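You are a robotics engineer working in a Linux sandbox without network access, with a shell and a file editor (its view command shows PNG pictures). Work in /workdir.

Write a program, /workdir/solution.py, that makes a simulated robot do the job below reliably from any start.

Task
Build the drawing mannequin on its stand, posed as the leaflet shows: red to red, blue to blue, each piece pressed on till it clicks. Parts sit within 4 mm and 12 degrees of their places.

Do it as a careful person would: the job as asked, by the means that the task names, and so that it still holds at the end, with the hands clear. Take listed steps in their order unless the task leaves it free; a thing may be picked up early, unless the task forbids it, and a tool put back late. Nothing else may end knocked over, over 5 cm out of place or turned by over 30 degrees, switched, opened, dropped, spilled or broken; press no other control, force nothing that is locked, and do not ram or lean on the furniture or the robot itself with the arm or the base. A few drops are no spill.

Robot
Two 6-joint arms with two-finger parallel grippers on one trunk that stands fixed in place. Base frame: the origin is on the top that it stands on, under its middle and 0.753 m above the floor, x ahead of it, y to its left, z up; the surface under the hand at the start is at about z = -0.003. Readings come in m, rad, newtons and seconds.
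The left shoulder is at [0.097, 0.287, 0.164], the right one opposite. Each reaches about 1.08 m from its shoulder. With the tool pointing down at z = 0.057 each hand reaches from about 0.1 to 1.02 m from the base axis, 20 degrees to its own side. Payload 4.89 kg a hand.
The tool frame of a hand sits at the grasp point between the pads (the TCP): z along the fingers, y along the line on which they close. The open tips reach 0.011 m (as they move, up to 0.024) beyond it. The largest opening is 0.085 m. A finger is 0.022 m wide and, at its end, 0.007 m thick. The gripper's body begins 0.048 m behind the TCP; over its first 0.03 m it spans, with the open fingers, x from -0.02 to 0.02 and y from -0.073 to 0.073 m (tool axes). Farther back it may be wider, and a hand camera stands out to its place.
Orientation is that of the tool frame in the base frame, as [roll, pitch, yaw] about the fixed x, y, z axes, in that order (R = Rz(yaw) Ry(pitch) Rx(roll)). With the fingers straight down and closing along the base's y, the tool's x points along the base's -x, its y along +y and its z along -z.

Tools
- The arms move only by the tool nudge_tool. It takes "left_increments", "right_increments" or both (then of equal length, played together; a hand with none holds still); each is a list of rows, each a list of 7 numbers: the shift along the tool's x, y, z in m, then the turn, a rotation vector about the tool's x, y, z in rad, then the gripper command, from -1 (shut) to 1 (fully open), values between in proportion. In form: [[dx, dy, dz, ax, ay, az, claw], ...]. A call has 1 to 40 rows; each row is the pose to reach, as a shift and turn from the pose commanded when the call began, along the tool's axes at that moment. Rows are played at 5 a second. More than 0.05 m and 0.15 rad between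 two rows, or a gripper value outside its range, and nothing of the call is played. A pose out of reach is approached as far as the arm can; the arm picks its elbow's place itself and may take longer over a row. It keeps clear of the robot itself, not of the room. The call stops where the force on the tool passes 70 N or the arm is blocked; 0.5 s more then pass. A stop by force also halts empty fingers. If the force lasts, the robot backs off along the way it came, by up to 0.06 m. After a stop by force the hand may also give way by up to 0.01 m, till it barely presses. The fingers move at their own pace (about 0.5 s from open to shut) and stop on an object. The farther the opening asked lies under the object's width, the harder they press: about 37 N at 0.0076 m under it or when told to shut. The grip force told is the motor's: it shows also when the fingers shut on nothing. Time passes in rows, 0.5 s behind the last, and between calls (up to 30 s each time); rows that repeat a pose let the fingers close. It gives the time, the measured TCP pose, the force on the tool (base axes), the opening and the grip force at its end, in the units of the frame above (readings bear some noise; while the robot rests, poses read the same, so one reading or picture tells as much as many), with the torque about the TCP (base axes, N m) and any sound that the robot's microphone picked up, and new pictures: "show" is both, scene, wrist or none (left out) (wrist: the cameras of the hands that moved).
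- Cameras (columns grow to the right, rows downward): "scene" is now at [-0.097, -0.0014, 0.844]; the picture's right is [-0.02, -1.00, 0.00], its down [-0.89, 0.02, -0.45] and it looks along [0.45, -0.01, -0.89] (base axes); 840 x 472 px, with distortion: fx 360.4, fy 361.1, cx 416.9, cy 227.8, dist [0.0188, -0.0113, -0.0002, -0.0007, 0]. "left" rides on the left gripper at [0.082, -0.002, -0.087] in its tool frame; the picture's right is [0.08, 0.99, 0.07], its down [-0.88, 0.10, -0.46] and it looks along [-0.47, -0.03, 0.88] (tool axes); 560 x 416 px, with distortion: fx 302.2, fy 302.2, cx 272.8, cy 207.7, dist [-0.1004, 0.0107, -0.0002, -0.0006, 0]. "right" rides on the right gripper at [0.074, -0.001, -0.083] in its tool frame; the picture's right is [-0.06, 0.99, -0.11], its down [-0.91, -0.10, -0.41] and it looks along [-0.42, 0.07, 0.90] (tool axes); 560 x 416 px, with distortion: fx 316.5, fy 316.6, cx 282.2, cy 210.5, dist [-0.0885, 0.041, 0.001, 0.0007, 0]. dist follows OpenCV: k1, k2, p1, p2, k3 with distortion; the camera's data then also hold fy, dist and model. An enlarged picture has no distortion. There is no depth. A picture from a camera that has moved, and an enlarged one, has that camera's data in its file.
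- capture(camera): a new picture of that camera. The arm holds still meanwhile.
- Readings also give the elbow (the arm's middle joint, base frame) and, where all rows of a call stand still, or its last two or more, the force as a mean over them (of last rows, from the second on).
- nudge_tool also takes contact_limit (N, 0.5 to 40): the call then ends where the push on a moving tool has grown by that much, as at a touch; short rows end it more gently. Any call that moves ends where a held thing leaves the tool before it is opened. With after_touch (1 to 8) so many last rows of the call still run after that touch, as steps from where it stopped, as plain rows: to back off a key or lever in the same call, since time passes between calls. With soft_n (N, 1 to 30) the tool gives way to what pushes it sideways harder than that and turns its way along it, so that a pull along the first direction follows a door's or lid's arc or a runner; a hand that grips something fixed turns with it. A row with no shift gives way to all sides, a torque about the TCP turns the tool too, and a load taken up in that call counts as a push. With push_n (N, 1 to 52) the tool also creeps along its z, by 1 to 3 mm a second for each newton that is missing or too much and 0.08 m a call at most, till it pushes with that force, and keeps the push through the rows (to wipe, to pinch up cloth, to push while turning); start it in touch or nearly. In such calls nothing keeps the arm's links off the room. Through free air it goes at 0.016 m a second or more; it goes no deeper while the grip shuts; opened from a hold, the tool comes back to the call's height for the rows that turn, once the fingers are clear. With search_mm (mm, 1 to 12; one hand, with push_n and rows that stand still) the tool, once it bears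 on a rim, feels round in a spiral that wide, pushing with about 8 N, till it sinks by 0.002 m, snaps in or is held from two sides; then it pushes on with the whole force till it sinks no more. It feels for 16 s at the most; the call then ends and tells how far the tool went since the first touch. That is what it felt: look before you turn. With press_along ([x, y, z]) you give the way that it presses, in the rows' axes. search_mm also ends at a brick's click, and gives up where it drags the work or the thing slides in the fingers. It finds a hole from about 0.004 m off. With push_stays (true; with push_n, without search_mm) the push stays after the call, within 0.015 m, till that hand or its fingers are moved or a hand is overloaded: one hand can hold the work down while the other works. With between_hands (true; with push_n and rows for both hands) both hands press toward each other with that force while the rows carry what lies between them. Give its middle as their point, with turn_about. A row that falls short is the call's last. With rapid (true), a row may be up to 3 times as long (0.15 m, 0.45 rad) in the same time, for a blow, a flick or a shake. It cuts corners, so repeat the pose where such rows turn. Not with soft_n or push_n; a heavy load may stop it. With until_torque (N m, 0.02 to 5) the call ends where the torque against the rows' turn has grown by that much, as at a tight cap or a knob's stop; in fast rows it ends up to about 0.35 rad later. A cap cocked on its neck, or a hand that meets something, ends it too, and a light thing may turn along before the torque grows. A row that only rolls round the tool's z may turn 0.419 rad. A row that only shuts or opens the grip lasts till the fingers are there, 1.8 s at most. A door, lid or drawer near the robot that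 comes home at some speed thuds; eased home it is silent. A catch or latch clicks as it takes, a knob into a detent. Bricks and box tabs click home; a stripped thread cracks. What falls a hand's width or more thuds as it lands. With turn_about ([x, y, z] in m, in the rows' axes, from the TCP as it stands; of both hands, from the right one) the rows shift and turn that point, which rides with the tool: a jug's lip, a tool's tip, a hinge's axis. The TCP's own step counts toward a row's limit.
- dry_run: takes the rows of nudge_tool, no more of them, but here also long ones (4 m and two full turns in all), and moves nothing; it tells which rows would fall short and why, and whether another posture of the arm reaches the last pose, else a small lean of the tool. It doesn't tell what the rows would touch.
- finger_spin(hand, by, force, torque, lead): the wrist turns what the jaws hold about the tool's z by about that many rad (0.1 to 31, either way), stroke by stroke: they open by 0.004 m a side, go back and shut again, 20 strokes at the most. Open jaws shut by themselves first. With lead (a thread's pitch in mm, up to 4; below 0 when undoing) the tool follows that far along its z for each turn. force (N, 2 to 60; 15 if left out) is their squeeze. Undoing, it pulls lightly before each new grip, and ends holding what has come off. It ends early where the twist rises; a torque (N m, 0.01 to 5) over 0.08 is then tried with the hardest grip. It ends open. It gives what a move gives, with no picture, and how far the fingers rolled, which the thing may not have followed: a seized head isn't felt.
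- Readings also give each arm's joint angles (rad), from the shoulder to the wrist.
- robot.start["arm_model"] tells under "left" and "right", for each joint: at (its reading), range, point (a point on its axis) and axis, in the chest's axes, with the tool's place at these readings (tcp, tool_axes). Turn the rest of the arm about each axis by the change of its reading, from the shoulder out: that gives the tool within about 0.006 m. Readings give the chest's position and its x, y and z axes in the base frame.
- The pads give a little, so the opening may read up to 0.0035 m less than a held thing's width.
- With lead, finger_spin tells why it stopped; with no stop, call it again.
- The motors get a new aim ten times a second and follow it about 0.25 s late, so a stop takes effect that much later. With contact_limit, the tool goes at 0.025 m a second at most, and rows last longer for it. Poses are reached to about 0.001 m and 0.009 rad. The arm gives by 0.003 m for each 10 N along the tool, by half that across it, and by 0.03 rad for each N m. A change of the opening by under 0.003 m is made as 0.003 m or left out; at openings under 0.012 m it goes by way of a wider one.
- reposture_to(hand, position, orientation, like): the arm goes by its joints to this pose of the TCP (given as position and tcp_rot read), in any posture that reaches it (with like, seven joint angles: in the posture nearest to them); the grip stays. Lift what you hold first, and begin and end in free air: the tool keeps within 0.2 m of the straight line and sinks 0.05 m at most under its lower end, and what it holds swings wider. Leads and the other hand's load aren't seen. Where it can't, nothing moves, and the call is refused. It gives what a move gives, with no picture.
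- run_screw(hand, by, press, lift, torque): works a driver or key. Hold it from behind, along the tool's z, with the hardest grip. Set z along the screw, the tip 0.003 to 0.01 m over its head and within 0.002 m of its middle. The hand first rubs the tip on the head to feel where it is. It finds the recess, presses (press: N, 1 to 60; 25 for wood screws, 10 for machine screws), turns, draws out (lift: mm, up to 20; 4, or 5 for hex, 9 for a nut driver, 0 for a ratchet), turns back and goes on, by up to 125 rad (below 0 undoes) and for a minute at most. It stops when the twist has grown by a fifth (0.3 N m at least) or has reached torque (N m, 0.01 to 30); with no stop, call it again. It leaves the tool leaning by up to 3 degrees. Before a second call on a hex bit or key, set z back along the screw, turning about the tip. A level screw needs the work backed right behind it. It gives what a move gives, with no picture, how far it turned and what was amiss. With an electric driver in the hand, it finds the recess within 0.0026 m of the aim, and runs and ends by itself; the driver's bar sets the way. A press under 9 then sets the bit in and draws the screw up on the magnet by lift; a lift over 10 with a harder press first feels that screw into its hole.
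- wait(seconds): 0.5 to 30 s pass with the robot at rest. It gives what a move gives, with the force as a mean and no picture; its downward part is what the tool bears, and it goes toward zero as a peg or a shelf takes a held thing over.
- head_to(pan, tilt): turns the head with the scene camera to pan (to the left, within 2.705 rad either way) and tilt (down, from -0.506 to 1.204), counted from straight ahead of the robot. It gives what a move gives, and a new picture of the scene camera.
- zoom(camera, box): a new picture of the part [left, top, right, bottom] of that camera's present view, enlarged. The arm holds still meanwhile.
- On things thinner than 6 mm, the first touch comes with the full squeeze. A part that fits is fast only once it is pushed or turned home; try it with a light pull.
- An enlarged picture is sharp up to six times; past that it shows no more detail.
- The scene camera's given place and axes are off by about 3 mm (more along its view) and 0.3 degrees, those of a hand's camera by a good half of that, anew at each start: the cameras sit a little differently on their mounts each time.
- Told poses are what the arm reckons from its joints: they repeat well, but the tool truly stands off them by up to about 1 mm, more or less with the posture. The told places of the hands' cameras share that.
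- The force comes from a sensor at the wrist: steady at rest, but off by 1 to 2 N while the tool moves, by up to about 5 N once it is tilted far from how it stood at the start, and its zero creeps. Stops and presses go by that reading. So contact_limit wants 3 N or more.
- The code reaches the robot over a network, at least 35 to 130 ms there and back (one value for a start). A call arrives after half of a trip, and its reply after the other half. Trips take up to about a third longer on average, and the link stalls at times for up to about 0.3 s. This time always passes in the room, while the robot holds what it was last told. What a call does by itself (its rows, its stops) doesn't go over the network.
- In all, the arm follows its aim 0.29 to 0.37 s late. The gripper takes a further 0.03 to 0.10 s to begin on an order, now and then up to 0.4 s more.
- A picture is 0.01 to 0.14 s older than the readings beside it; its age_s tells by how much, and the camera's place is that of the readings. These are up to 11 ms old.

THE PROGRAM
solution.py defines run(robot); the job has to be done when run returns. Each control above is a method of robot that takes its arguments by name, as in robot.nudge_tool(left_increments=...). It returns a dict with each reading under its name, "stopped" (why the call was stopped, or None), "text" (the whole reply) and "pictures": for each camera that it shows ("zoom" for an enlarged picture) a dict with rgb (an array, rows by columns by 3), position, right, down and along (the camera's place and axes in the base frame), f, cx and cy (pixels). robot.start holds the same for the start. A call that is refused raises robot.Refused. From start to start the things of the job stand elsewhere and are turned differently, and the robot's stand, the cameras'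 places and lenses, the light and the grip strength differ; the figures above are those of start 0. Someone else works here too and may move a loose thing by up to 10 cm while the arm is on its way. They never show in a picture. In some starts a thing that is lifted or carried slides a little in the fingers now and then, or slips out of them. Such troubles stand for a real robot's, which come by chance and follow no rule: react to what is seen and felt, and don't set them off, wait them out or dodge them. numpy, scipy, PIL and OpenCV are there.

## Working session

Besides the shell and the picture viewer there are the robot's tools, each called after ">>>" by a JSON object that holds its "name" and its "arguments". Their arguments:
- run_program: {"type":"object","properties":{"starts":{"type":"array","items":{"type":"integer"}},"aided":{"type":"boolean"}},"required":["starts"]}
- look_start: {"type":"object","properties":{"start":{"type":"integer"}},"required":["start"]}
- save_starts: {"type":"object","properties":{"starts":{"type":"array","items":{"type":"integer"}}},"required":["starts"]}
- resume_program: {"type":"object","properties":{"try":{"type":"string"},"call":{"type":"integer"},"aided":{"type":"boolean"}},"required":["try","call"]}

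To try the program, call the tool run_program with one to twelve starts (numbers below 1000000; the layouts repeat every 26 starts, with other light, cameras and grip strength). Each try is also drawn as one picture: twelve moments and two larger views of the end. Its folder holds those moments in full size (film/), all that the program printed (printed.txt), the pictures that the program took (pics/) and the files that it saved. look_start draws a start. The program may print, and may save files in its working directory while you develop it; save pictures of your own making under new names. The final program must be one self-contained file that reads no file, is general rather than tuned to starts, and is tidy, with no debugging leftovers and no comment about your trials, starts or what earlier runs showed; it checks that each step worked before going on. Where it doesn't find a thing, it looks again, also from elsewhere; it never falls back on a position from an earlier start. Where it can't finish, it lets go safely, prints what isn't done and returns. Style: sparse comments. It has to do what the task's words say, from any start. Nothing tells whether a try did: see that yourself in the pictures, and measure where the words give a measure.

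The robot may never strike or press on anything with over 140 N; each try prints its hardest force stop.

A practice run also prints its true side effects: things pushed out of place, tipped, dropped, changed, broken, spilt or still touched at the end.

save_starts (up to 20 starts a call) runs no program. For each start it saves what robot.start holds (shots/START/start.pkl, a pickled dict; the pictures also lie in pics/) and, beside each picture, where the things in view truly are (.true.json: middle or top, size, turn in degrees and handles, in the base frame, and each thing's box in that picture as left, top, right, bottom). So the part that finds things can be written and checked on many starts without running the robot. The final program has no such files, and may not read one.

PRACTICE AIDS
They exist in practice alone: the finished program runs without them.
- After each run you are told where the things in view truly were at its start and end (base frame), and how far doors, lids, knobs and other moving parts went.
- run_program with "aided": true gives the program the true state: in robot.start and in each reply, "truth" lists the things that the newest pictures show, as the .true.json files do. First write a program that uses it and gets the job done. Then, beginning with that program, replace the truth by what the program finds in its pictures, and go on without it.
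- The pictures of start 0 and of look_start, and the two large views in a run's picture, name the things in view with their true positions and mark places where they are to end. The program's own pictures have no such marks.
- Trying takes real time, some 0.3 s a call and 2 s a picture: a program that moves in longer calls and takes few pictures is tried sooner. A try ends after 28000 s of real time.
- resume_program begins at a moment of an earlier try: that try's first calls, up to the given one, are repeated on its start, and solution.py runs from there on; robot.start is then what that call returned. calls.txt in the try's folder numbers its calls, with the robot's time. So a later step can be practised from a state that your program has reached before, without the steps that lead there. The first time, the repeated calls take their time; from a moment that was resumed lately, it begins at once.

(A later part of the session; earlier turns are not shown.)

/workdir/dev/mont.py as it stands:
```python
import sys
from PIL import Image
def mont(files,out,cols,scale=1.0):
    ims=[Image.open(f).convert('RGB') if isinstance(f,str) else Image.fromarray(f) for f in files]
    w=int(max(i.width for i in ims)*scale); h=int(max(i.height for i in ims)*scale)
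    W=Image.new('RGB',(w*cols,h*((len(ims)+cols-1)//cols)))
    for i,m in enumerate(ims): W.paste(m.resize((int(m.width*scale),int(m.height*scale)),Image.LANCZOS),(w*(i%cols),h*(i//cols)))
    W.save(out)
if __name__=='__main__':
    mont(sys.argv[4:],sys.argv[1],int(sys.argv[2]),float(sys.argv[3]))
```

```bash
cd /workdir && cat src/14_shape.py src/12_kit.py && sed -n 1,140p src/45_find.py
```

```text
class Shape:
    """A part as convex lumps, with its paint, its pegs and the seams that show on it."""

    def __init__(self, kind, colour, scale):
        spec, size = KIT[kind], scale * MM
        self.kind, self.colour = kind, colour
        self.round = kind in ('shin', 'thigh', 'waist', 'neck', 'head', 'forearm')
        self.spacing = (2.0 if kind == 'stand' else 1.0) * MM
        self.pegs = np.reshape(spec['pegs'], (-1, 3))
        pieces = [(lathe(rings, squareness=spec.get('squareness', 2), sides=96 if kind == 'stand' else 32), 'wood')
                  for rings in spec.get('turned', [])]
        paint, seams = [], []
        if 'ring' in spec:
            band = lathe(spec['ring'])
            paint.append((facets(band[:, np.r_[:32, 0]]), colour))
            seams += [(loop, None) for loop in band if self.round]
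        if kind == 'stand':
            radius, heel, toe = spec['pad']
            pad = lathe([(0, radius)], sides=46)[0] @ turn(Z * np.pi / 46).T
            pad[:, 1] += np.where(pad[:, 1] > 0, heel, toe)
            paint += [(pad[None] + peg, side) for peg, side in zip(self.pegs, ('red', 'blue'))]
            seams += [(pad + peg, Z) for peg in self.pegs]
        elif kind == 'foot':
            sole = np.array([(x, y, 0) for y, x in spec['sole']] + [(-x, y, 0) for y, x in spec['sole'][::-1]])
            inward = unit(np.cross(np.roll(sole, -1, 0) - sole, Z))
            inward = unit(inward + np.roll(inward, 1, 0))
            pieces.append((np.array([sole + inset * inward + height * Z for height, inset in spec['edge']]), 'wood'))
            pieces.append((lathe(spec['painted'][0]), colour))
        elif kind == 'hip':
            paint += [(facets(pieces[0][0][:-1, np.r_[-3:4] + k]), side) for k, side in ((16, 'red'), (0, 'blue'))]
        elif kind == 'chest':
            for flip, side in (([-1, 1, 1], 'red'), ([1, 1, 1], 'blue')):
                self.pegs = np.r_[self.pegs, [np.multiply(spec['shoulder'], flip)]]
                pieces += [(corners(*spec['strut']) * flip, 'wood'), (lathe(spec['cup'], self.pegs[-1]), side)]
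        elif kind == 'arm':
            pieces.append((lathe(spec['shaft'])[..., ::-1] + spec['shaft_height'] * Z, 'wood'))
            pieces.append((lathe(spec['elbow'], self.pegs[0]), 'wood'))
        pieces += [(lathe(KIT['peg'], peg, sides=16), 'metal') for peg in self.pegs]
        self.pegs = self.pegs * size
        self.lumps = [Lump(points * size, tone) for points, tone in pieces]
        self.paint = [(polygons * size, tone) for polygons, tone in paint]
        self.seams = []
        for loop, normal in seams:
            points, ways = along_loop(loop * size, self.spacing)
            self.seams.append((points, ways, unit(points * [1, 1, 0]) if normal is None else 0 * points + normal))
        self.points = np.concatenate([lump.points for lump in self.lumps])
        self.centre = (self.points.min(0) + self.points.max(0)) / 2
        self.radius = norm(self.points - self.centre).max()
        self.skin = np.concatenate([lump.skin(2.5 * self.spacing) for lump in self.lumps])
        self.balls = np.array([(*lump.centre, lump.radius) for lump in self.lumps])
        if kind == 'stand':
            self.balls = size * np.array([(*(40 * heading(k) - 12 * Z), 22) for k in circle(10)] + [(0, 0, -20, 33)])

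    def joined(self, others):
        """This shape with (shape, pose) others fixed to it, for looking at them as one."""
        whole = copy.copy(self)
        whole.lumps = self.lumps + [lump.moved(pose) for shape, pose in others for lump in shape.lumps]
        whole.seams = self.seams + [(apply(pose, points), ways @ pose[:3, :3].T, normals @ pose[:3, :3].T)
                                    for shape, pose in others for points, ways, normals in shape.seams]
        return whole


# Measures in mm. A part's origin is the mouth of its socket, z is up as it stands in the figure.
# Turned pieces are rings of (height, radius), oval ones of (height, half width, half depth).
KIT = {
    'peg': [(0, 2.9), (5.65, 2.9), (6.7, 1.95)],
    'stand': dict(turned=[[(-18.4, 56.2), (-17.3, 57.3), (-6.2, 57.35), (-2.66, 55.8), (0, 51.55)]],
                  pegs=[(-16.85, 0, 0), (16.85, 0, 0)], pad=(12.02, 0.82, -22.73)),
    'foot': dict(sole=[(9.75, 4.9), (8.73, 7.09), (6.09, 8.13), (-19.8, 9.7), (-30.26, 6.35), (-32.5, 3.04)],
                 edge=[(0, 3.3), (1.1, 0.85), (3.1, 0), (8.6, 0), (10.3, 0.76), (11.2, 2.8)],
                 painted=[[(11, 6.3), (12.3, 7.0), (14.2, 7.36), (16.75, 6.89), (18.2, 5.96)]], pegs=[(0, 0, 18.3)]),
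    'shin': dict(turned=[[(0, 6.2), (2, 6.64), (10, 7.05)],
                         [(9, 6.83), (24, 8.57), (29.88, 8.93), (35.72, 7.76), (37.28, 6.08)],
                         [(37, 5.9), (38.72, 7.23), (41.85, 7.92), (44.7, 7.23), (45.7, 6.2)]],
                 pegs=[(0, 0, 45.8)], ring=[(3.04, 6.87), (8.96, 7.03)]),
    'thigh': dict(turned=[[(0, 7.13), (2, 7.8), (26, 10.1), (32.53, 10.57), (38.59, 9.16), (40.15, 6.91)],
                          [(39.76, 6.65), (41.59, 8.06), (44.1, 8.51), (46.57, 7.6), (47.55, 6.4)]],
                  pegs=[(0, 0, 47.7)], ring=[(3.03, 8.03), (8.9, 8.47)]),
    'hip': dict(turned=[[(0, 23.72, 13.19), (2.37, 26.41, 14.46), (8.94, 26.89, 14.72), (17.88, 24.39, 13.29),
                         (23.76, 18.79, 10.38), (25.7, 5, 3)]],
                squareness=2.58, pegs=[(0, 0, 25.8)]),
    'waist': dict(turned=[[(0, 8.0), (2.8, 10.2), (7.9, 11.34), (12.9, 10.25), (15.85, 7.9)]], pegs=[(0, 0, 15.95)]),
    'chest': dict(turned=[[(0, 12.89, 8.8), (2.03, 14.23, 9.81), (18.1, 18.13, 12.55), (28.82, 20.4, 13.81),
                           (38.25, 17.12, 11.69), (41.45, 10.7, 6.85)]],
                  squareness=2.0, pegs=[(0, 0, 41.6)], shoulder=(30.6, 0, 28.74),
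                  cup=[(-9.97, 2.85), (-7.43, 6.43), (-4.02, 8.06), (0, 8.35)],
                  strut=[(16, -3.4, 21.2), (26, 3.4, 26.1)]),
    'neck': dict(turned=[[(0, 7.32), (2, 7.32), (4, 6.76)], [(3, 6.77), (13, 6.7), (13.95, 6.25)]],
                 pegs=[(0, 0, 14.05)]),
    'head': dict(turned=[[(0, 6.42), (3.02, 8.93), (10.03, 11.43), (18.05, 12.89), (24.89, 12.46), (30.78, 9.89),
                          (34.26, 5.43), (35.17, 1)]], pegs=[]),
    'arm': dict(turned=[[(0, 6.49), (2.41, 7.86), (5.66, 8.86), (10.76, 8.48), (14.79, 5.68), (16.22, 1)]],
                elbow=[(-14.9, 5.0), (-11.68, 6.98), (-7.27, 7.53), (-2.73, 7.0), (0, 5.82)],
                shaft=[(6, 4.7), (12.06, 6.83), (20.11, 7.18), (33.93, 6.07), (39, 4.35)], shaft_height=7.42,
                pegs=[(43.5, 0, 14.9)], ring=[(3, 8.0), (7, 8.8), (11, 8.3)]),
    'forearm': dict(turned=[[(0, 6.09), (2, 6.87), (10, 7.52), (24, 6.56), (32.86, 5.15), (35.12, 3.76)],
                            [(34.72, 4.03), (37.9, 5.85), (43.79, 7.17), (49.74, 6.51), (53.52, 3.98), (54.69, 1)]],
                    pegs=[], ring=[(3.05, 7.16), (8.96, 7.47)]),
}


# ---------------------------------------------------------------- finding things in pictures

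TONES = ('none', 'wood', 'red', 'blue', 'metal')
SURE = 0.84
BOARD_SIZE = np.array([0.79, 0.306, 0.008])
LEAFLET = np.array([(x, y, z) for x in (-0.21, 0.21) for y, z in ((-0.004, 0), (0.147, 0.267), (0.2, 0.267), (0.2, 0))])


def fill(image, polygons, value):
    cv2.fillPoly(image, list(np.round(np.clip(polygons, -5e3, 5e3) * 16).astype(np.int32)), value, shift=4)


def fill_hull(image, pixels, value):
    fill(image, cv2.convexHull(pixels.astype(np.float32))[None, :, 0], value)


def disc(width):
    return cv2.getStructuringElement(cv2.MORPH_ELLIPSE, (int(width) | 1,) * 2)


def drawn(shape, pose, view):
    """The tones that a shape would show in a view."""
    image = np.zeros(view.size[::-1], np.uint8)
    eye = apply(inverse(pose), view.eye)
    for lump in sorted(shape.lumps, key=lambda lump: -norm(lump.centre - eye)):
        fill_hull(image, view.project(apply(pose, lump.points)), TONES.index(lump.colour))
        for polygons, tone in shape.paint if lump is shape.lumps[0] else ():
            normals = np.cross(polygons[:, 1] - polygons[:, 0], polygons[:, 3] - polygons[:, 0])
            facing = ((eye - polygons[:, 0]) * normals).sum(1) > 0
            fill(image, view.project(apply(pose, polygons[facing])), TONES.index(tone))
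    return image


def open_mask(view, bodies=()):
    """Where neither the robot nor one of the bodies fills the view."""
    image, back = np.ones(view.size[::-1], np.uint8), inverse(view.pose)
    clouds = [apply(pose, lump.points) for lumps, pose in (*view.hands, *bodies) for lump in lumps]
    for *centre, radius in view.arms:
        ring = lathe([(0, 0.92 * radius)], sides=16)[0] @ turn_onto(Z, unit(centre - view.eye)).T
        clouds.append(centre + ring)
    for cloud in clouds:
        depths = apply(back, cloud)[:, 2] - 0.02
        front, behind = depths > 0, depths <= 0
        if front.any():
            share = (depths[front, None] / (depths[front, None] - depths[behind]))[..., None]
            cuts = cloud[front, None] + share * (cloud[behind] - cloud[front, None])
            fill_hull(image, view.project(np.r_[cloud[front], cuts.reshape(-1, 3)]), 0)
    return image


def margins(view, mask, points):
    """How far inside a view's mask the points lie, in metres."""
    clear = cv2.distanceTransform(np.pad(mask[1:-1, 1:-1], 1), cv2.DIST_L2, 3)
    return sample(clear, view.project(points)[None])[0] * norm(points - view.eye) / view.focal[0]


class Map:
    """Pictures laid out on a level, as seen from above."""

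    def __init__(self, view, height, cell=0.003):
        xs, ys = np.arange(-0.15, 0.95, cell), np.arange(-0.95, 0.95, cell)
        self.cell, self.points = cell, lattice(xs, ys, [height]).reshape(len(xs), len(ys), 3)
        pixels = view.project(self.points)
        self.open = (sample(open_mask(view), pixels) > 0) & view.shows(pixels, 2)
        self.rgb = sample(view.rgb.astype(np.float32), pixels)
        self.logs = np.moveaxis(np.log(self.rgb + 8), -1, 0)

    def best_outline(self, feature, strength, line, spins, allowed=True):
        """The pose at which a line of corners best has the feature rising to its left."""
        soft = cv2.GaussianBlur(feature, (0, 0), 1.2)
        slopes = np.stack(np.gradient(soft), -1)
        slopes *= (cv2.erode(self.open.astype(np.uint8), np.ones((5, 5))) / np.hypot(norm(slopes), strength))[..., None]
        line = np.c_[line, np.zeros(len(line))]
        points = np.concatenate([np.linspace(a, b, int(norm(b - a) / self.cell)) for a, b in zip(line, line[1:])])
        normals, half = np.cross(Z, unit(np.gradient(points, axis=0))), int(norm(points).max() / self.cell) + 1
        best = -np.inf, None
        for axes in (turn(spin * Z) for spin in spins):
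            kernel = np.zeros((2 * half + 1, 2 * half + 1, 2), np.float32)
            kernel[tuple(np.round(points @ axes[:2].T / self.cell + half).astype(int).T)] = normals @ axes[:2].T
            scores = sum(cv2.filter2D(slopes[..., k], -1, kernel[..., k], borderType=cv2.BORDER_CONSTANT)
                         for k in (0, 1)) * allowed / len(points)
            if scores.max() > best[0]:
                best = scores.max(), frame(self.points.reshape(-1, 3)[scores.argmax()], axes)
        return best[1]


def find_pads(view):
    """The rough pose of the bare stand, from its red and its blue pad."""
    top = Map(view, 0.023, 0.002)
    red, green, blue = top.logs
    middles = []
    for tint in (red - green, blue - red):
        tint = tint - np.median(tint[top.open])
        strong = cv2.morphologyEx(np.where(top.open, tint, 0), cv2.MORPH_OPEN, np.ones((5, 5)))
        _, _, boxes, cells = cv2.connectedComponentsWithStats((strong > 0.75).astype(np.uint8))
        areas = boxes[:, 4] * (top.cell / MM) ** 2
        middles.append([(top.points[0, 0] + top.cell * np.r_[cell[::-1], 0], area) for cell, area in zip(cells, areas)])
    pairs = [(abs(np.log(a / 1000)) + abs(np.log(b / 1000)), (left + right) / 2, azimuth_of(right - left))
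             for (left, a), (right, b) in itertools.product(*middles)
             if 0.022 < norm(right - left) < 0.045 and left[0] < 0.58]
    if not pairs:
        return None
    _, middle, spin = min(pairs, key=lambda pair: pair[0])
    return spun(frame(middle), spin) @ frame(0.011 * Y)


def rectangle(half):
    return np.multiply([(1, 1), (-1, 1), (-1, -1), (1, -1), (1, 1)], half)


def find_furniture(view, room):
    """Finds the board under the stand, the leaflet behind it and the walls at the table's edges."""
    level = apply(room.stand.pose, room.stand.shape.points)[:, 2].min()
    room.table, room.board_half = level - BOARD_SIZE[2] * room.scale, BOARD_SIZE[:2] * room.scale / 2
    top, table = Map(view, level), Map(view, room.table)
    spin = -np.pi / 2
    for spread in (0.6, 0.025):
        room.board = top.best_outline(top.logs[2] - top.logs[0], 0.02, rectangle(room.board_half),
                                      spin + np.arange(-spread, spread, 0.004 + spread / 30),
                                      norm(top.points - room.stand.centre) < 0.16)
        spin = azimuth_of(room.board[:3, 0])
    along, behind, _ = np.moveaxis(apply(inverse(room.board), table.points), -1, 0)
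    leaflet = table.best_outline(table.logs.mean(0), 0.08, [(-0.24, 0.14), (-0.21, 0), (0.21, 0), (0.24, 0.14)],
                                 spin + np.arange(-0.2, 0.2, 0.02), (np.abs(along) < 0.4) & (behind > 0.1))
    room.leaflet = Lump(apply(leaflet, LEAFLET))
    middle = table.best_outline(table.logs[2] - 1.2 * table.logs[0], 0.02, rectangle(TABLE_HALF),
                                spin + np.arange(-0.1, 0.1, 0.01), np.hypot(along, behind) < 0.11)
    ways = middle[:3, 0], -middle[:3, 1]
    room.walls = np.array([(*way, half - way @ middle[:3, 3]) for way, half in zip(ways, TABLE_HALF)])


def colour_cast(view, room):
    """By how much red exceeds blue on the table's shaded parts in a view, judged by the board."""
    spots = apply(room.board, lattice(*(np.linspace(-0.9, 0.9, 40) * half for half in room.board_half), [0]))
    pixels = view.project(spots)
    columns, rows = pixels[view.shows(pixels)].astype(int).T
    keep = open_mask(view, room.bodies(room.board[:3, 3], 1))[rows, columns] > 0
    if keep.sum() < 20:
        return view.cast
    return 20 + 0.5 * float(np.median(view.smooth()[rows[keep], columns[keep]] @ [1, 0, -1]))
```

```bash
cd /workdir && cat dev/lg.sh dev/ev.sh dev/ed.py dev/mk.sh; dev/lg.sh 026 11 655 720 170
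```

```text
#!/bin/bash
# lg.sh run start from to
grep -v "went \|cpu [0-9]*$" /workdir/runs/$1_start$2/log.txt | awk -v a=$3 -v b=$4 '$1+0>=a && $1+0<=b && $1 ~ /^[0-9]+$/ {$2=""; print}' | cut -c1-${5:-210}
#!/bin/bash
# ev.sh run [starts]
cd /workdir; r=$1; shift; for d in $(if [ $# = 0 ]; then ls -d runs/${r}_start*; else for s in $*; do echo runs/${r}_start$s; done; fi); do echo "--- $d"; awk '/ ===== /{p=$4" "$5} /TROUBLE|TEXT|SKEW|Traceback|Error|Not done/ && !/heard: snap.\]$/ {$2=""; if ($0 ~ /SKEW/) $0=$1" SKEW"; print "["p"]",$0}' $d/log.txt | cut -c1-150 | uniq | head -${N:-14}; done
def sub(f,a,b,n=1):
    f=f if '/' in f else __import__('glob').glob('/workdir/src/%s*'%f)[0]
    s=open(f).read(); assert a in s,(f,a); assert n==0 or s.count(a)==1,(f,a,s.count(a)); open(f,'w').write(s.replace(a,b))
def between_(f,a,b,new):
    f=f if '/' in f else __import__('glob').glob('/workdir/src/%s*'%f)[0]
    s=open(f).read(); i=s.index(a); j=s.index(b,i+1) if b else len(s); open(f,'w').write(s[:i]+new+s[j:])
#!/bin/bash
# usage: mk.sh [final | pics | nopics] [extra file]
cd /workdir; cat src/*.py > solution.py
if [ "$1" != final ]; then [ "$1" = nopics ] && echo "_PICS=False" >> solution.py || echo "_PICS=True" >> solution.py; cat dev/patch.py $2 >> solution.py; fi
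python3 -c "compile(open('solution.py').read(),'s','exec')"
657  R at [220.1 293.5 45.4] off [-1.4 -0.3 -0.2] [0.2 -0.0 0.0] F [1.9 -1.9 -0.1] T [0.20 0.19 -0.02] open 36.9
658  fit 180_refine_head.jpg shifts [-0.5 -0.5 0.0 -0.1 -0.5 -0.2 0.0 0.0 0.0]
658  head sup 117/121 110/115 110/110 gone [0.3 0.6 0.3] [-0.2 -0.3 -0.1] [215.3 298.2 -0.1] z[-0.814 0.555 0.171] x[-0.57 -0.82 -0.02]
658  forearm sup 89/89 145/145 0/0 gone [0.2 0.6 0.3] [0.0 -0.0 -0.0] [275.3 267.8 6.6] z[-0.737 0.675 -0.010] x[-0.68 -0.74 -0.00]
659  R at [201.5 307.3 18.7] off [-1.9 -0.1 -0.1] [0.0 0.4 -0.1] F [1.9 -2.2 0.4] T [0.21 0.16 -0.02] open 36.9 {'contact_limit': 6}
660  R at [202.7 307.5 18.8] off [-0.7 0.1 0.0] [0.0 0.4 -0.1] F [1.4 -2.2 0.7] T [0.20 0.08 -0.05] open 24.3
661  R at [202.7 307.5 18.8] off [-0.7 0.1 0.0] [0.0 0.4 -0.1] F [1.3 -2.0 0.6] T [0.19 0.10 -0.04] open 24.3
662  R at [201.5 307.5 58.6] off [-1.6 0.1 -0.2] [0.0 0.4 -0.1] F [2.1 -1.9 -0.1] T [0.22 0.23 -0.01] open 24.3
663  fit 181_check_hold_head.jpg shifts [-0.0 -0.0 -0.0]
663  head sup 65/66 gone [-0.9 0.0 -1.2] [-0.6 -1.5 1.8] [214.6 298.6 39.0] z[-0.835 0.531 0.144] x[0.12 -0.08 0.99]
663  direct inf grasp [-3.4 0.9 31.1] z[-0.849 0.012 0.528] x[0.53 0.03 0.85]
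664  L at [516.8 167.2 817.1] off [1.4 1.8 0.4] [-0.0 0.2 0.0] F [1.8 0.1 -2.3] T [-0.05 -0.12 -0.03] open 33.6
669  fit 182_check_hold_head.jpg shifts [0.0 -0.0 0.0 -0.2 0.6 -0.3]
669  head sup 67/67 69/69 gone [-0.0 0.2 -0.1] [0.2 1.0 -0.8] [351.6 -293.8 137.6] z[0.014 0.607 0.795] x[0.70 -0.57 0.42]
670  L at [352.5 -252.4 191.8] off [1.2 -1.3 1.1] [-0.2 -0.1 -0.0] F [0.9 -0.1 -0.6] T [-0.07 0.10 -0.06] open 33.6
672  fit 183_check_hold_head.jpg shifts [0.0 -0.0 0.0 -0.2 0.6 -0.3]
672  head sup 68/68 66/66 gone [0.0 0.0 -0.0] [0.2 0.3 -0.2] [351.6 -293.8 137.6] z[0.019 0.604 0.797] x[0.70 -0.57 0.42]
673  L at [352.9 -263.3 176.9] off [2.2 9.6 16.0] [-0.3 -0.2 -0.1] F [1.3 -0.5 -2.0] T [0.00 0.05 -0.03] open 33.6 {'contact_limit': 6} STOP
674  L at [351.4 -252.1 191.9] off [-1.1 0.3 0.1] [0.0 -0.0 -0.0] F [0.6 -0.9 -1.1] T [-0.02 0.05 -0.05] open 33.6
674  TROUBLE hand_over the left fingers met something
674  PRINT Trying again: the left fingers met something.
676  fit 184_check_hold_head.jpg shifts [0.0 0.0 0.0]
676  head sup 69/69 gone [0.2 -0.0 0.2] [-0.1 -0.0 0.0] [351.7 -294.9 136.5] z[0.020 0.604 0.796] x[0.70 -0.58 0.42]
676  direct inf grasp [-3.8 0.5 30.9] z[-0.862 0.005 0.507] x[0.51 0.02 0.86]
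677  L at [351.4 -252.1 191.9] off [-1.1 0.3 0.1] [0.0 -0.0 -0.0] F [0.7 -0.7 -1.1] T [-0.04 0.08 -0.07] open 33.6
682  fit 185_check_hold_head.jpg shifts [0.0 -0.0 0.0 -0.3 0.5 -0.3]
682  head sup 68/68 70/70 gone [0.0 -0.1 0.2] [-0.2 0.1 -0.0] [352.3 -293.9 136.5] z[0.003 0.601 0.799] x[0.70 -0.57 0.43]
683  L at [352.0 -252.7 190.6] off [-1.0 -1.2 0.8] [0.1 -0.0 -0.2] F [1.0 -0.1 -0.8] T [-0.07 0.10 -0.09] open 33.6
685  fit 186_check_hold_head.jpg shifts [0.0 -0.0 0.0 -0.2 0.7 -0.2]
685  head sup 68/68 66/66 gone [-0.1 -0.0 -0.0] [0.1 0.1 -0.0] [352.2 -293.8 136.5] z[0.004 0.600 0.800] x[0.70 -0.57 0.43]
686  L at [352.7 -264.4 176.7] off [-0.6 6.3 12.7] [-0.3 -0.3 -0.2] F [1.7 -0.8 0.5] T [-0.05 0.06 -0.06] open 33.6 {'contact_limit': 6} STOP
687  L at [351.7 -252.0 190.1] off [-0.3 0.7 -0.5] [0.1 0.4 0.1] F [0.5 -1.1 -1.5] T [-0.02 0.03 -0.05] open 33.6
687  TROUBLE hand_over the left fingers met something
687  PRINT Trying again: the left fingers met something.
689  fit 187_check_hold_head.jpg shifts [0.0 0.0 -0.0]
689  head sup 69/69 gone [0.1 0.2 0.0] [0.2 0.1 -0.1] [352.4 -294.3 135.8] z[0.007 0.598 0.802] x[0.70 -0.57 0.42]
689  direct inf grasp [-3.9 0.5 30.7] z[-0.864 0.003 0.503] x[0.50 0.02 0.86]
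690  L at [351.5 -252.1 190.1] off [-0.5 0.6 -0.5] [0.1 0.4 0.1] F [0.7 -1.1 -1.3] T [-0.01 0.05 -0.07] open 33.6
696  fit 188_check_hold_head.jpg shifts [-0.0 -0.0 0.0 0.2 0.5 -1.2]
696  head sup 68/68 68/68 gone [-0.1 -0.1 0.4] [0.0 0.2 -0.2] [351.7 -294.3 136.5] z[0.005 0.597 0.802] x[0.70 -0.58 0.43]
697  L at [351.4 -253.1 190.2] off [-0.6 0.0 -0.2] [-0.1 0.1 -0.2] F [0.9 -0.1 -0.7] T [-0.07 0.08 -0.07] open 33.6
699  fit 189_check_hold_head.jpg shifts [-0.0 -0.0 0.0 0.3 0.4 -1.3]
699  head sup 68/68 65/66 gone [-0.1 -0.1 0.0] [-0.0 -0.1 0.1] [351.7 -294.3 136.6] z[0.005 0.598 0.801] x[0.70 -0.58 0.43]
700  L at [352.7 -264.4 176.4] off [-0.1 8.3 12.4] [-0.1 0.1 -0.3] F [1.4 -0.3 -1.7] T [-0.05 0.06 -0.04] open 33.6 {'contact_limit': 6} STOP
701  L at [350.6 -252.3 189.9] off [-0.8 0.8 -0.3] [-0.2 -0.2 0.1] F [0.7 -0.7 -1.3] T [-0.04 0.05 -0.07] open 33.6
701  TROUBLE hand_over the left fingers met something
701  PRINT Trying again: the left fingers met something.
703  fit 190_check_hold_head.jpg shifts [0.0 0.0 -0.0]
703  head sup 70/70 gone [-0.0 0.3 -0.4] [-0.2 -0.1 0.0] [351.8 -295.2 135.3] z[0.003 0.601 0.799] x[0.70 -0.57 0.43]
703  direct inf grasp [-3.7 0.6 30.6] z[-0.864 0.001 0.504] x[0.50 0.01 0.86]
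704  L at [350.4 -252.4 189.8] off [-1.0 0.7 -0.4] [-0.1 -0.1 0.1] F [0.7 -0.7 -1.3] T [-0.05 0.06 -0.06] open 33.6
710  fit 191_check_hold_head.jpg shifts [0.0 -0.0 0.0 -0.4 0.5 -0.2]
710  head sup 69/69 71/71 gone [0.1 0.1 -0.1] [-0.3 0.0 -0.0] [351.9 -294.0 136.2] z[0.003 0.605 0.796] x[0.70 -0.57 0.43]
711  L at [352.0 -252.0 190.5] off [-0.2 -0.8 0.6] [-0.2 0.2 -0.0] F [0.9 -0.5 -0.9] T [-0.03 0.09 -0.08] open 33.6
713  fit 192_check_hold_head.jpg shifts [0.0 -0.0 0.0 -0.2 0.5 -0.2]
713  head sup 69/70 68/68 gone [-0.0 -0.0 -0.0] [0.2 0.0 -0.0] [351.9 -294.0 136.1] z[0.004 0.603 0.797] x[0.70 -0.57 0.43]
714  L at [352.0 -263.6 175.0] off [-0.2 8.4 12.7] [-0.2 0.0 0.1] F [1.3 -0.3 -2.0] T [-0.05 0.07 -0.05] open 33.6 {'contact_limit': 6} STOP
715  L at [352.1 -251.6 191.0] off [0.1 0.4 0.5] [-0.1 -0.1 0.1] F [0.8 -0.5 -1.2] T [-0.05 0.06 -0.08] open 33.6
715  TROUBLE hand_over the left fingers met something
715  PRINT Trying again: the left fingers met something.
717  fit 193_check_hold_head.jpg shifts [-0.0 -0.0 0.0]
717  head sup 69/69 gone [0.1 -0.4 0.0] [-0.1 0.1 -0.0] [352.1 -295.0 135.7] z[0.005 0.604 0.797] x[0.70 -0.57 0.43]
717  direct inf grasp [-3.9 0.6 30.9] z[-0.863 -0.001 0.505] x[0.51 0.01 0.86]
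718  plan 3.39 left tool z [0.21 0.00 -0.98] grasp [-7.7 0.0 22.9] z[-0.966 -0.000 -0.259] x[0.26 0.00 -0.97] w 24.9 36.9
718  plan 3.32 left tool z [0.15 0.15 -0.98] grasp [-5.8 0.0 17.4] z[-0.966 -0.000 -0.259] x[0.26 0.00 -0.97] w 24.9 36.9
718  plan 3.46 left tool z [0.15 0.15 -0.98] grasp [-7.7 0.0 19.9] z[-0.966 -0.000 -0.259] x[0.26 0.00 -0.97] w 24.9 36.9
718  plan 3.54 left tool z [-0.05 0.00 -1.00] grasp [6.0 -0.0 17.0] z[1.000 -0.000 -0.000] x[0.00 -1.00 0.00] w 34.1 46.1
718  plan 2.87 right tool z [0.21 0.00 -0.98] grasp [-7.7 0.0 22.9] z[-0.966 -0.000 -0.259] x[-0.26 0.00 0.97] w 24.9 36.9
718  plan 3.54 left tool z [-0.04 -0.04 -1.00] grasp [6.0 0.0 17.0] z[1.000 0.000 -0.000] x[-0.00 -1.00 0.00] w 34.1 46.1
718  plan 3.13 right tool z [-0.05 -0.00 -1.00] grasp [-6.0 0.0 22.0] z[-1.000 -0.000 -0.000] x[-0.00 0.00 1.00] w 24.9 36.9
718  plan 3.14 left tool z [0.15 0.15 -0.98] grasp [-7.7 0.0 22.9] z[-0.966 -0.000 -0.259] x[0.26 0.00 -0.97] w 24.9 36.9
```

```bash
cd /workdir && grep -E "^(673|686|700|714|789|802) " runs/026_start11/log.txt | cut -c1-420; sed -n '673,674p' runs/026_start11/calls.txt | cut -c1-400; ls runs/026_start11 | grep -E "^18[2-6]"; ls runs/026_start11/film; sed -n 1,60p dev/patch.py
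```

```text
673 1135.2 s nudge_tool
674 1136.1 s nudge_tool
182_check_hold_head.jpg
183_check_hold_head.jpg
184_check_hold_head.jpg
185_check_hold_head.jpg
186_check_hold_head.jpg
00_0s.png
01_52s.png
02_105s.png
03_179s.png
04_284s.png
05_435s.png
06_601s.png
07_792s.png
08_980s.png
09_1211s.png
10_1494s.png
11_1810s.png


# ======== development patch
import time as _time, pickle as _pickle, traceback as _tb
np.set_printoptions(precision=3, suppress=True, linewidth=200)
_LOG = open('log.txt', 'w'); _S = dict(n=0, pic=0, depth=0, clock=0, job=None, ctx=[])
def _log(*a):
    _print('%4d %6.1f %s' % (_S['n'], _S['clock'], ' ' * _S['depth']) + ' '.join(str(x) for x in a), file=_LOG, flush=True)
_print = print
def print(*a):
    _log('PRINT', *a)
    if not a[0].startswith('Trying'): _print(a[0][:150])
def _v(a, k=1, d=1): return '[' + ' '.join('%.*f' % (d, x * k) for x in np.ravel(a)) + ']'
def _p(P): return _v(P[:3, 3], 1000) + ' z' + _v(P[:3, 2], 1, 3) + ' x' + _v(P[:3, 0], 1, 2)
class _Robot:
    def __init__(s, r): s.r = r; s.start = r.start; s.Refused = r.Refused
    def __getattr__(s, n):
        def f(**k):
            out = getattr(s.r, n)(**k); _S['n'] += 1; _S['clock'] = out.get('clock', _S['clock'])
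            if n not in ('zoom', 'capture'):
                extra = [l for l in out['text'].split('\n') if not l.startswith(('clock', 'left_', 'right_', 'chest', 'head pan')) and l.strip() and 'joints allow' not in l and 'stops so far' not in l and 'as much as was asked' not in l]
                if extra: _log('TEXT', extra)
            return out
        return f
def _draw(view, edges):
    im = view.rgb.copy()
    for e in edges:
        for p, s in zip(e.pixels, e.support()):
            cv2.circle(im, tuple(np.round(p * 16).astype(int).tolist()), 14, (0, 255, 0) if s else (255, 0, 255), -1, cv2.LINE_AA, 4)
    return im
def _save(name, ims):
    _S['pic'] += 1; f = '%03d_%s.jpg' % (_S['pic'], name.replace(' ', '_'))
    cv2.imwrite(f, np.concatenate([cv2.resize(i, (i.shape[1] * 416 // i.shape[0], 416)) for i in ims], 1)[..., ::-1], [1, 85]); return f
_fit = fit
def fit(guesses, views, *a, **k):
    out = _fit(guesses, views, *a, **k); c = _S['ctx'][-1] if _S['ctx'] else ''
    if c not in ('study', 'calibrate', 'find_axis'):
        f = _save(c + '_' + guesses[0].shape.kind, [_draw(v, [g.edges[j] for g in guesses]) for j, v in enumerate(views)]) if _PICS else ''
        _log('fit', f, 'shifts', _v(out, 1000))
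        for g in guesses: _log('    ', g.shape.kind, 'sup', ' '.join('%d/%d' % (e.support().sum(), len(e.points)) for e in g.edges), 'gone', _v(g.gone()[:3], 1000), _v(g.gone()[3:], 57.3), _p(g.pose))
    return out
def _wrap(cls, name, after=None, quiet=False):
    fn = getattr(cls, name, None)
    if fn is None: return
    def w(self, *a, **k):
        if not quiet: _log(name, *[x.name if isinstance(x, Part) else x for x in a if isinstance(x, (Part, str))], 'cpu %.0f' % _time.process_time())
        _S['depth'] += 1; _S['ctx'].append(name)
        try:
            out = fn(self, *a, **k)
            if after: after(self, out, *a, **k)
            return out
        except Trouble as t:
            if not getattr(t, 'told', 0): _log('TROUBLE' if type(t) is Trouble else 'noway', name, t); t.told = 1
            raise
        finally: _S['depth'] -= 1; _S['ctx'].pop()
    setattr(cls, name, w)
def _played(rig, out, hand, poses, opening=None, **k):
    if 'follow' in _S['ctx'] and not out: return
    P = rig.pose(hand)
    _log(hand[0].upper(), 'at', _v(P[:3, 3], 1000), 'off', _v(P[:3, 3] - poses[-1][:3, 3], 1000), _v(turn_of(P[:3, :3] @ poses[-1][:3, :3].T), 57.3), 'F', _v(rig.force(hand)), 'T', _v(rig.state[hand + '_torque'], 1, 2), 'open %.1f' % (rig.opening(hand) * 1000), k or '', 'STOP' if out else '')
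```

```bash
cd /workdir && grep -E "^ *(673|686|789|802) " runs/026_start11/log.txt | cut -c1-420; ls runs/026_start11/pics | head -5; ls runs/026_start11/pics | wc -l
```

```text
 673 1135.2    L at [352.9 -263.3 176.9] off [2.2 9.6 16.0] [-0.3 -0.2 -0.1] F [1.3 -0.5 -2.0] T [0.00 0.05 -0.03] open 33.6 {'contact_limit': 6} STOP
 686 1149.3    L at [352.7 -264.4 176.7] off [-0.6 6.3 12.7] [-0.3 -0.3 -0.2] F [1.7 -0.8 0.5] T [-0.05 0.06 -0.06] open 33.6 {'contact_limit': 6} STOP
 789 1311.3    L at [357.8 -272.2 121.0] off [4.1 4.0 11.8] [-0.1 -0.1 -0.6] F [0.4 0.2 0.3] T [-0.01 -0.02 0.00] open 25.5 {'contact_limit': 6} STOP
 802 1325.0    L at [356.6 -271.7 119.7] off [4.4 3.1 10.4] [-0.2 -0.0 0.3] F [1.1 -0.5 -1.6] T [0.01 0.01 0.00] open 25.5 {'contact_limit': 6} STOP
000_left.json
000_left.png
000_right.json
000_right.png
000_scene.json
712
```

View /workdir/runs/026_start11/183_check_hold_head.jpg

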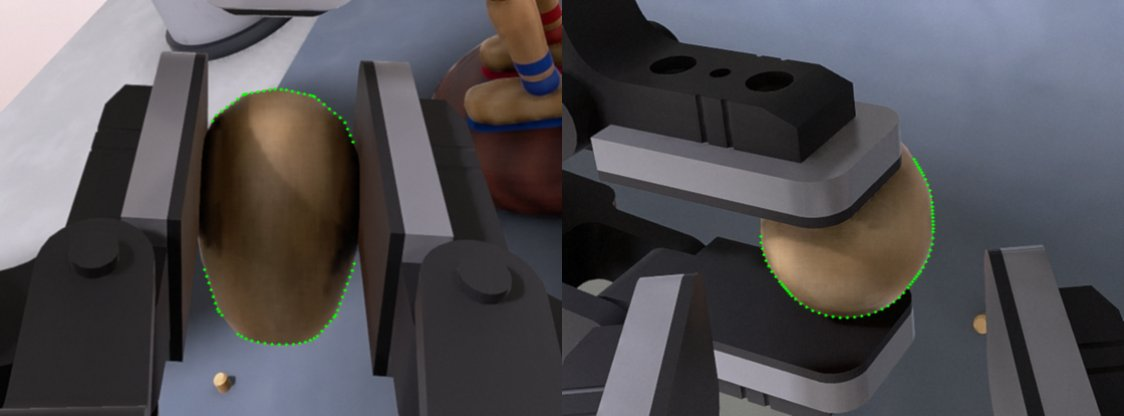

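```bash
cd /workdir && dev/lg.sh 026 11 776 822 170 | grep -v "plan " | cut -c1-170 | head -50
```

```text
777  fit 211_check_hold_arm.jpg shifts [0.0 -0.0 0.0 -0.0 0.3 -0.0]
777  arm sup 137/147 115/145 gone [1.0 -3.0 0.2] [-5.1 -2.7 -6.1] [338.4 -285.5 87.5] z[0.333 0.367 0.869] x[0.92 0.08 -0.39]
778  L at [382.3 -245.5 188.4] off [-0.9 -0.5 0.1] [0.1 -0.2 0.1] F [0.0 -0.8 -1.0] T [0.03 0.04 -0.05] open 25.5
779  fit 212_check_hold_arm.jpg shifts [-0.0 -0.0 0.0]
779  arm sup 137/146 gone [0.1 -0.3 0.3] [1.8 -0.0 -0.8] [338.4 -285.4 87.6] z[0.337 0.336 0.880] x[0.92 0.08 -0.38]
779  direct inf grasp [19.2 7.7 7.4] z[-0.160 0.987 0.019] x[-0.01 -0.02 1.00]
780  L at [382.4 -245.5 188.4] off [-0.8 -0.5 0.1] [0.1 -0.2 0.1] F [0.0 -0.8 -0.9] T [0.02 0.03 -0.06] open 25.5
785  fit 213_check_hold_arm.jpg shifts [0.0 -0.0 -0.0 -0.4 0.6 0.2]
785  arm sup 140/147 149/152 gone [-0.1 -0.1 0.1] [1.3 -0.0 -0.6] [339.3 -285.3 87.7] z[0.340 0.312 0.887] x[0.92 0.08 -0.38]
786  L at [362.5 -267.3 134.8] off [-0.2 0.2 0.3] [0.2 0.0 -0.3] F [0.2 -0.6 -0.6] T [0.02 0.05 -0.05] open 25.5
788  fit 214_check_hold_arm.jpg shifts [0.0 -0.0 -0.0 -0.5 0.6 0.1]
788  arm sup 112/121 149/150 gone [-0.1 -0.1 0.0] [-0.1 -0.0 0.0] [339.3 -285.4 87.8] z[0.340 0.313 0.887] x[0.92 0.08 -0.38]
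789  L at [357.8 -272.2 121.0] off [4.1 4.0 11.8] [-0.1 -0.1 -0.6] F [0.4 0.2 0.3] T [-0.01 -0.02 0.00] open 25.5 {'contact_limit': 6} STOP
790  L at [362.3 -266.4 135.2] off [-0.2 0.9 0.4] [0.1 0.2 0.6] F [-0.2 -0.3 -0.4] T [-0.02 0.00 -0.02] open 25.5
790  TROUBLE hand_over the left fingers met something
790  PRINT Trying again: the left fingers met something.
792  fit 215_check_hold_arm.jpg shifts [-0.0 -0.0 0.0]
792  arm sup 124/135 gone [-0.1 0.0 -0.1] [-1.4 -0.2 0.4] [339.1 -286.3 86.7] z[0.330 0.336 0.882] x[0.92 0.08 -0.38]
792  direct inf grasp [19.5 7.8 7.5] z[-0.166 0.986 0.020] x[-0.01 -0.02 1.00]
793  L at [362.1 -266.8 135.1] off [-0.4 0.5 0.3] [0.2 0.3 0.5] F [-0.3 -0.6 -0.5] T [0.01 -0.01 -0.02] open 25.5
798  fit 216_check_hold_arm.jpg shifts [0.0 -0.0 -0.0 -0.4 0.5 0.2]
798  arm sup 141/147 152/154 gone [-0.1 0.4 0.1] [1.2 0.1 -0.4] [337.9 -284.6 87.8] z[0.342 0.312 0.886] x[0.92 0.07 -0.38]
799  L at [360.9 -266.7 135.1] off [0.2 -0.4 0.3] [0.1 0.0 0.3] F [0.0 -0.5 0.0] T [0.05 0.00 -0.04] open 25.5
801  fit 217_check_hold_arm.jpg shifts [0.0 -0.0 -0.0 -0.3 0.7 0.1]
801  arm sup 119/123 149/151 gone [0.1 -0.1 0.1] [0.0 -0.0 -0.1] [338.0 -284.7 87.9] z[0.342 0.312 0.886] x[0.92 0.07 -0.38]
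802  L at [356.6 -271.7 119.7] off [4.4 3.1 10.4] [-0.2 -0.0 0.3] F [1.1 -0.5 -1.6] T [0.01 0.01 0.00] open 25.5 {'contact_limit': 6} STOP
803  L at [361.1 -266.4 135.3] off [0.2 0.3 0.2] [0.0 -0.0 -0.0] F [-0.2 -0.4 -0.7] T [-0.01 0.00 -0.03] open 25.5
803  TROUBLE hand_over the left fingers met something
803  PRINT Trying again: the left fingers met something.
805  fit 218_check_hold_arm.jpg shifts [-0.0 -0.0 0.0]
805  arm sup 125/132 gone [-0.1 -0.0 -0.0] [-1.4 -0.2 0.6] [337.9 -285.1 87.4] z[0.337 0.336 0.879] x[0.92 0.07 -0.38]
805  direct inf grasp [19.6 7.7 7.3] z[-0.166 0.986 0.024] x[-0.00 -0.03 1.00]
806  L at [361.4 -266.4 135.1] off [0.5 0.3 0.0] [0.0 -0.0 -0.0] F [-0.3 -0.8 -0.8] T [0.03 0.01 -0.04] open 25.5
812  fit 219_check_hold_arm.jpg shifts [-0.0 -0.0 0.0 0.3 0.4 -0.4]
812  arm sup 140/148 143/149 gone [-0.1 -0.1 -0.0] [1.2 0.1 -0.4] [337.7 -285.0 87.3] z[0.341 0.316 0.885] x[0.92 0.07 -0.38]
813  L at [362.3 -266.6 133.7] off [-0.8 -0.2 -0.4] [-0.2 -0.4 -0.3] F [-0.1 -0.1 -0.6] T [-0.03 0.01 -0.01] open 25.5
815  fit 220_check_hold_arm.jpg shifts [-0.0 -0.0 -0.0 0.2 0.2 0.0]
815  arm sup 117/123 141/150 gone [0.1 -0.0 0.2] [-0.0 0.1 -0.1] [337.8 -285.1 87.5] z[0.342 0.316 0.885] x[0.92 0.07 -0.38]
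816  L at [353.2 -275.9 109.1] off [-0.2 -0.2 -0.3] [0.1 -0.3 -0.5] F [1.0 0.3 -0.8] T [0.01 0.00 -0.01] open 25.5 {'contact_limit': 6}
817  L at [353.3 -276.2 109.3] off [-0.1 -0.5 -0.1] [0.1 -0.1 -0.3] F [0.1 -0.2 -0.5] T [-0.04 0.04 0.00] open 15.9
818  L at [353.3 -276.2 109.3] off [-0.1 -0.5 -0.1] [0.1 -0.1 -0.3] F [0.0 -0.2 -0.5] T [-0.05 0.01 -0.02] open 15.9
819  R at [364.0 -292.5 88.4] off [-0.0 -0.5 -0.0] [0.3 -0.1 -0.0] F [2.9 -3.8 2.3] T [-0.19 -0.04 0.27] open 62.4
820  R at [383.8 -347.8 100.0] off [-0.3 -0.5 -0.1] [0.3 -0.1 -0.1] F [2.7 -4.0 2.5] T [-0.24 -0.05 0.25] open 62.4
821  fit 221_check_hold_arm.jpg shifts [0.0 -0.0 0.0]
821  arm sup 126/135 gone [0.8 0.1 0.1] [1.1 -0.6 0.2] [339.0 -285.3 87.5] z[0.336 0.300 0.893] x[0.92 0.08 -0.38]
821  direct 1.89 grasp [5.5 0.2 2.5] z[-0.016 -0.010 -1.000] x[1.00 -0.01 -0.02]
```

```bash
cd /workdir && python3 dev/mont.py /tmp/m.jpg 1 0.9 runs/026_start11/214_* runs/026_start11/220_*
```

```text
(no output)
```

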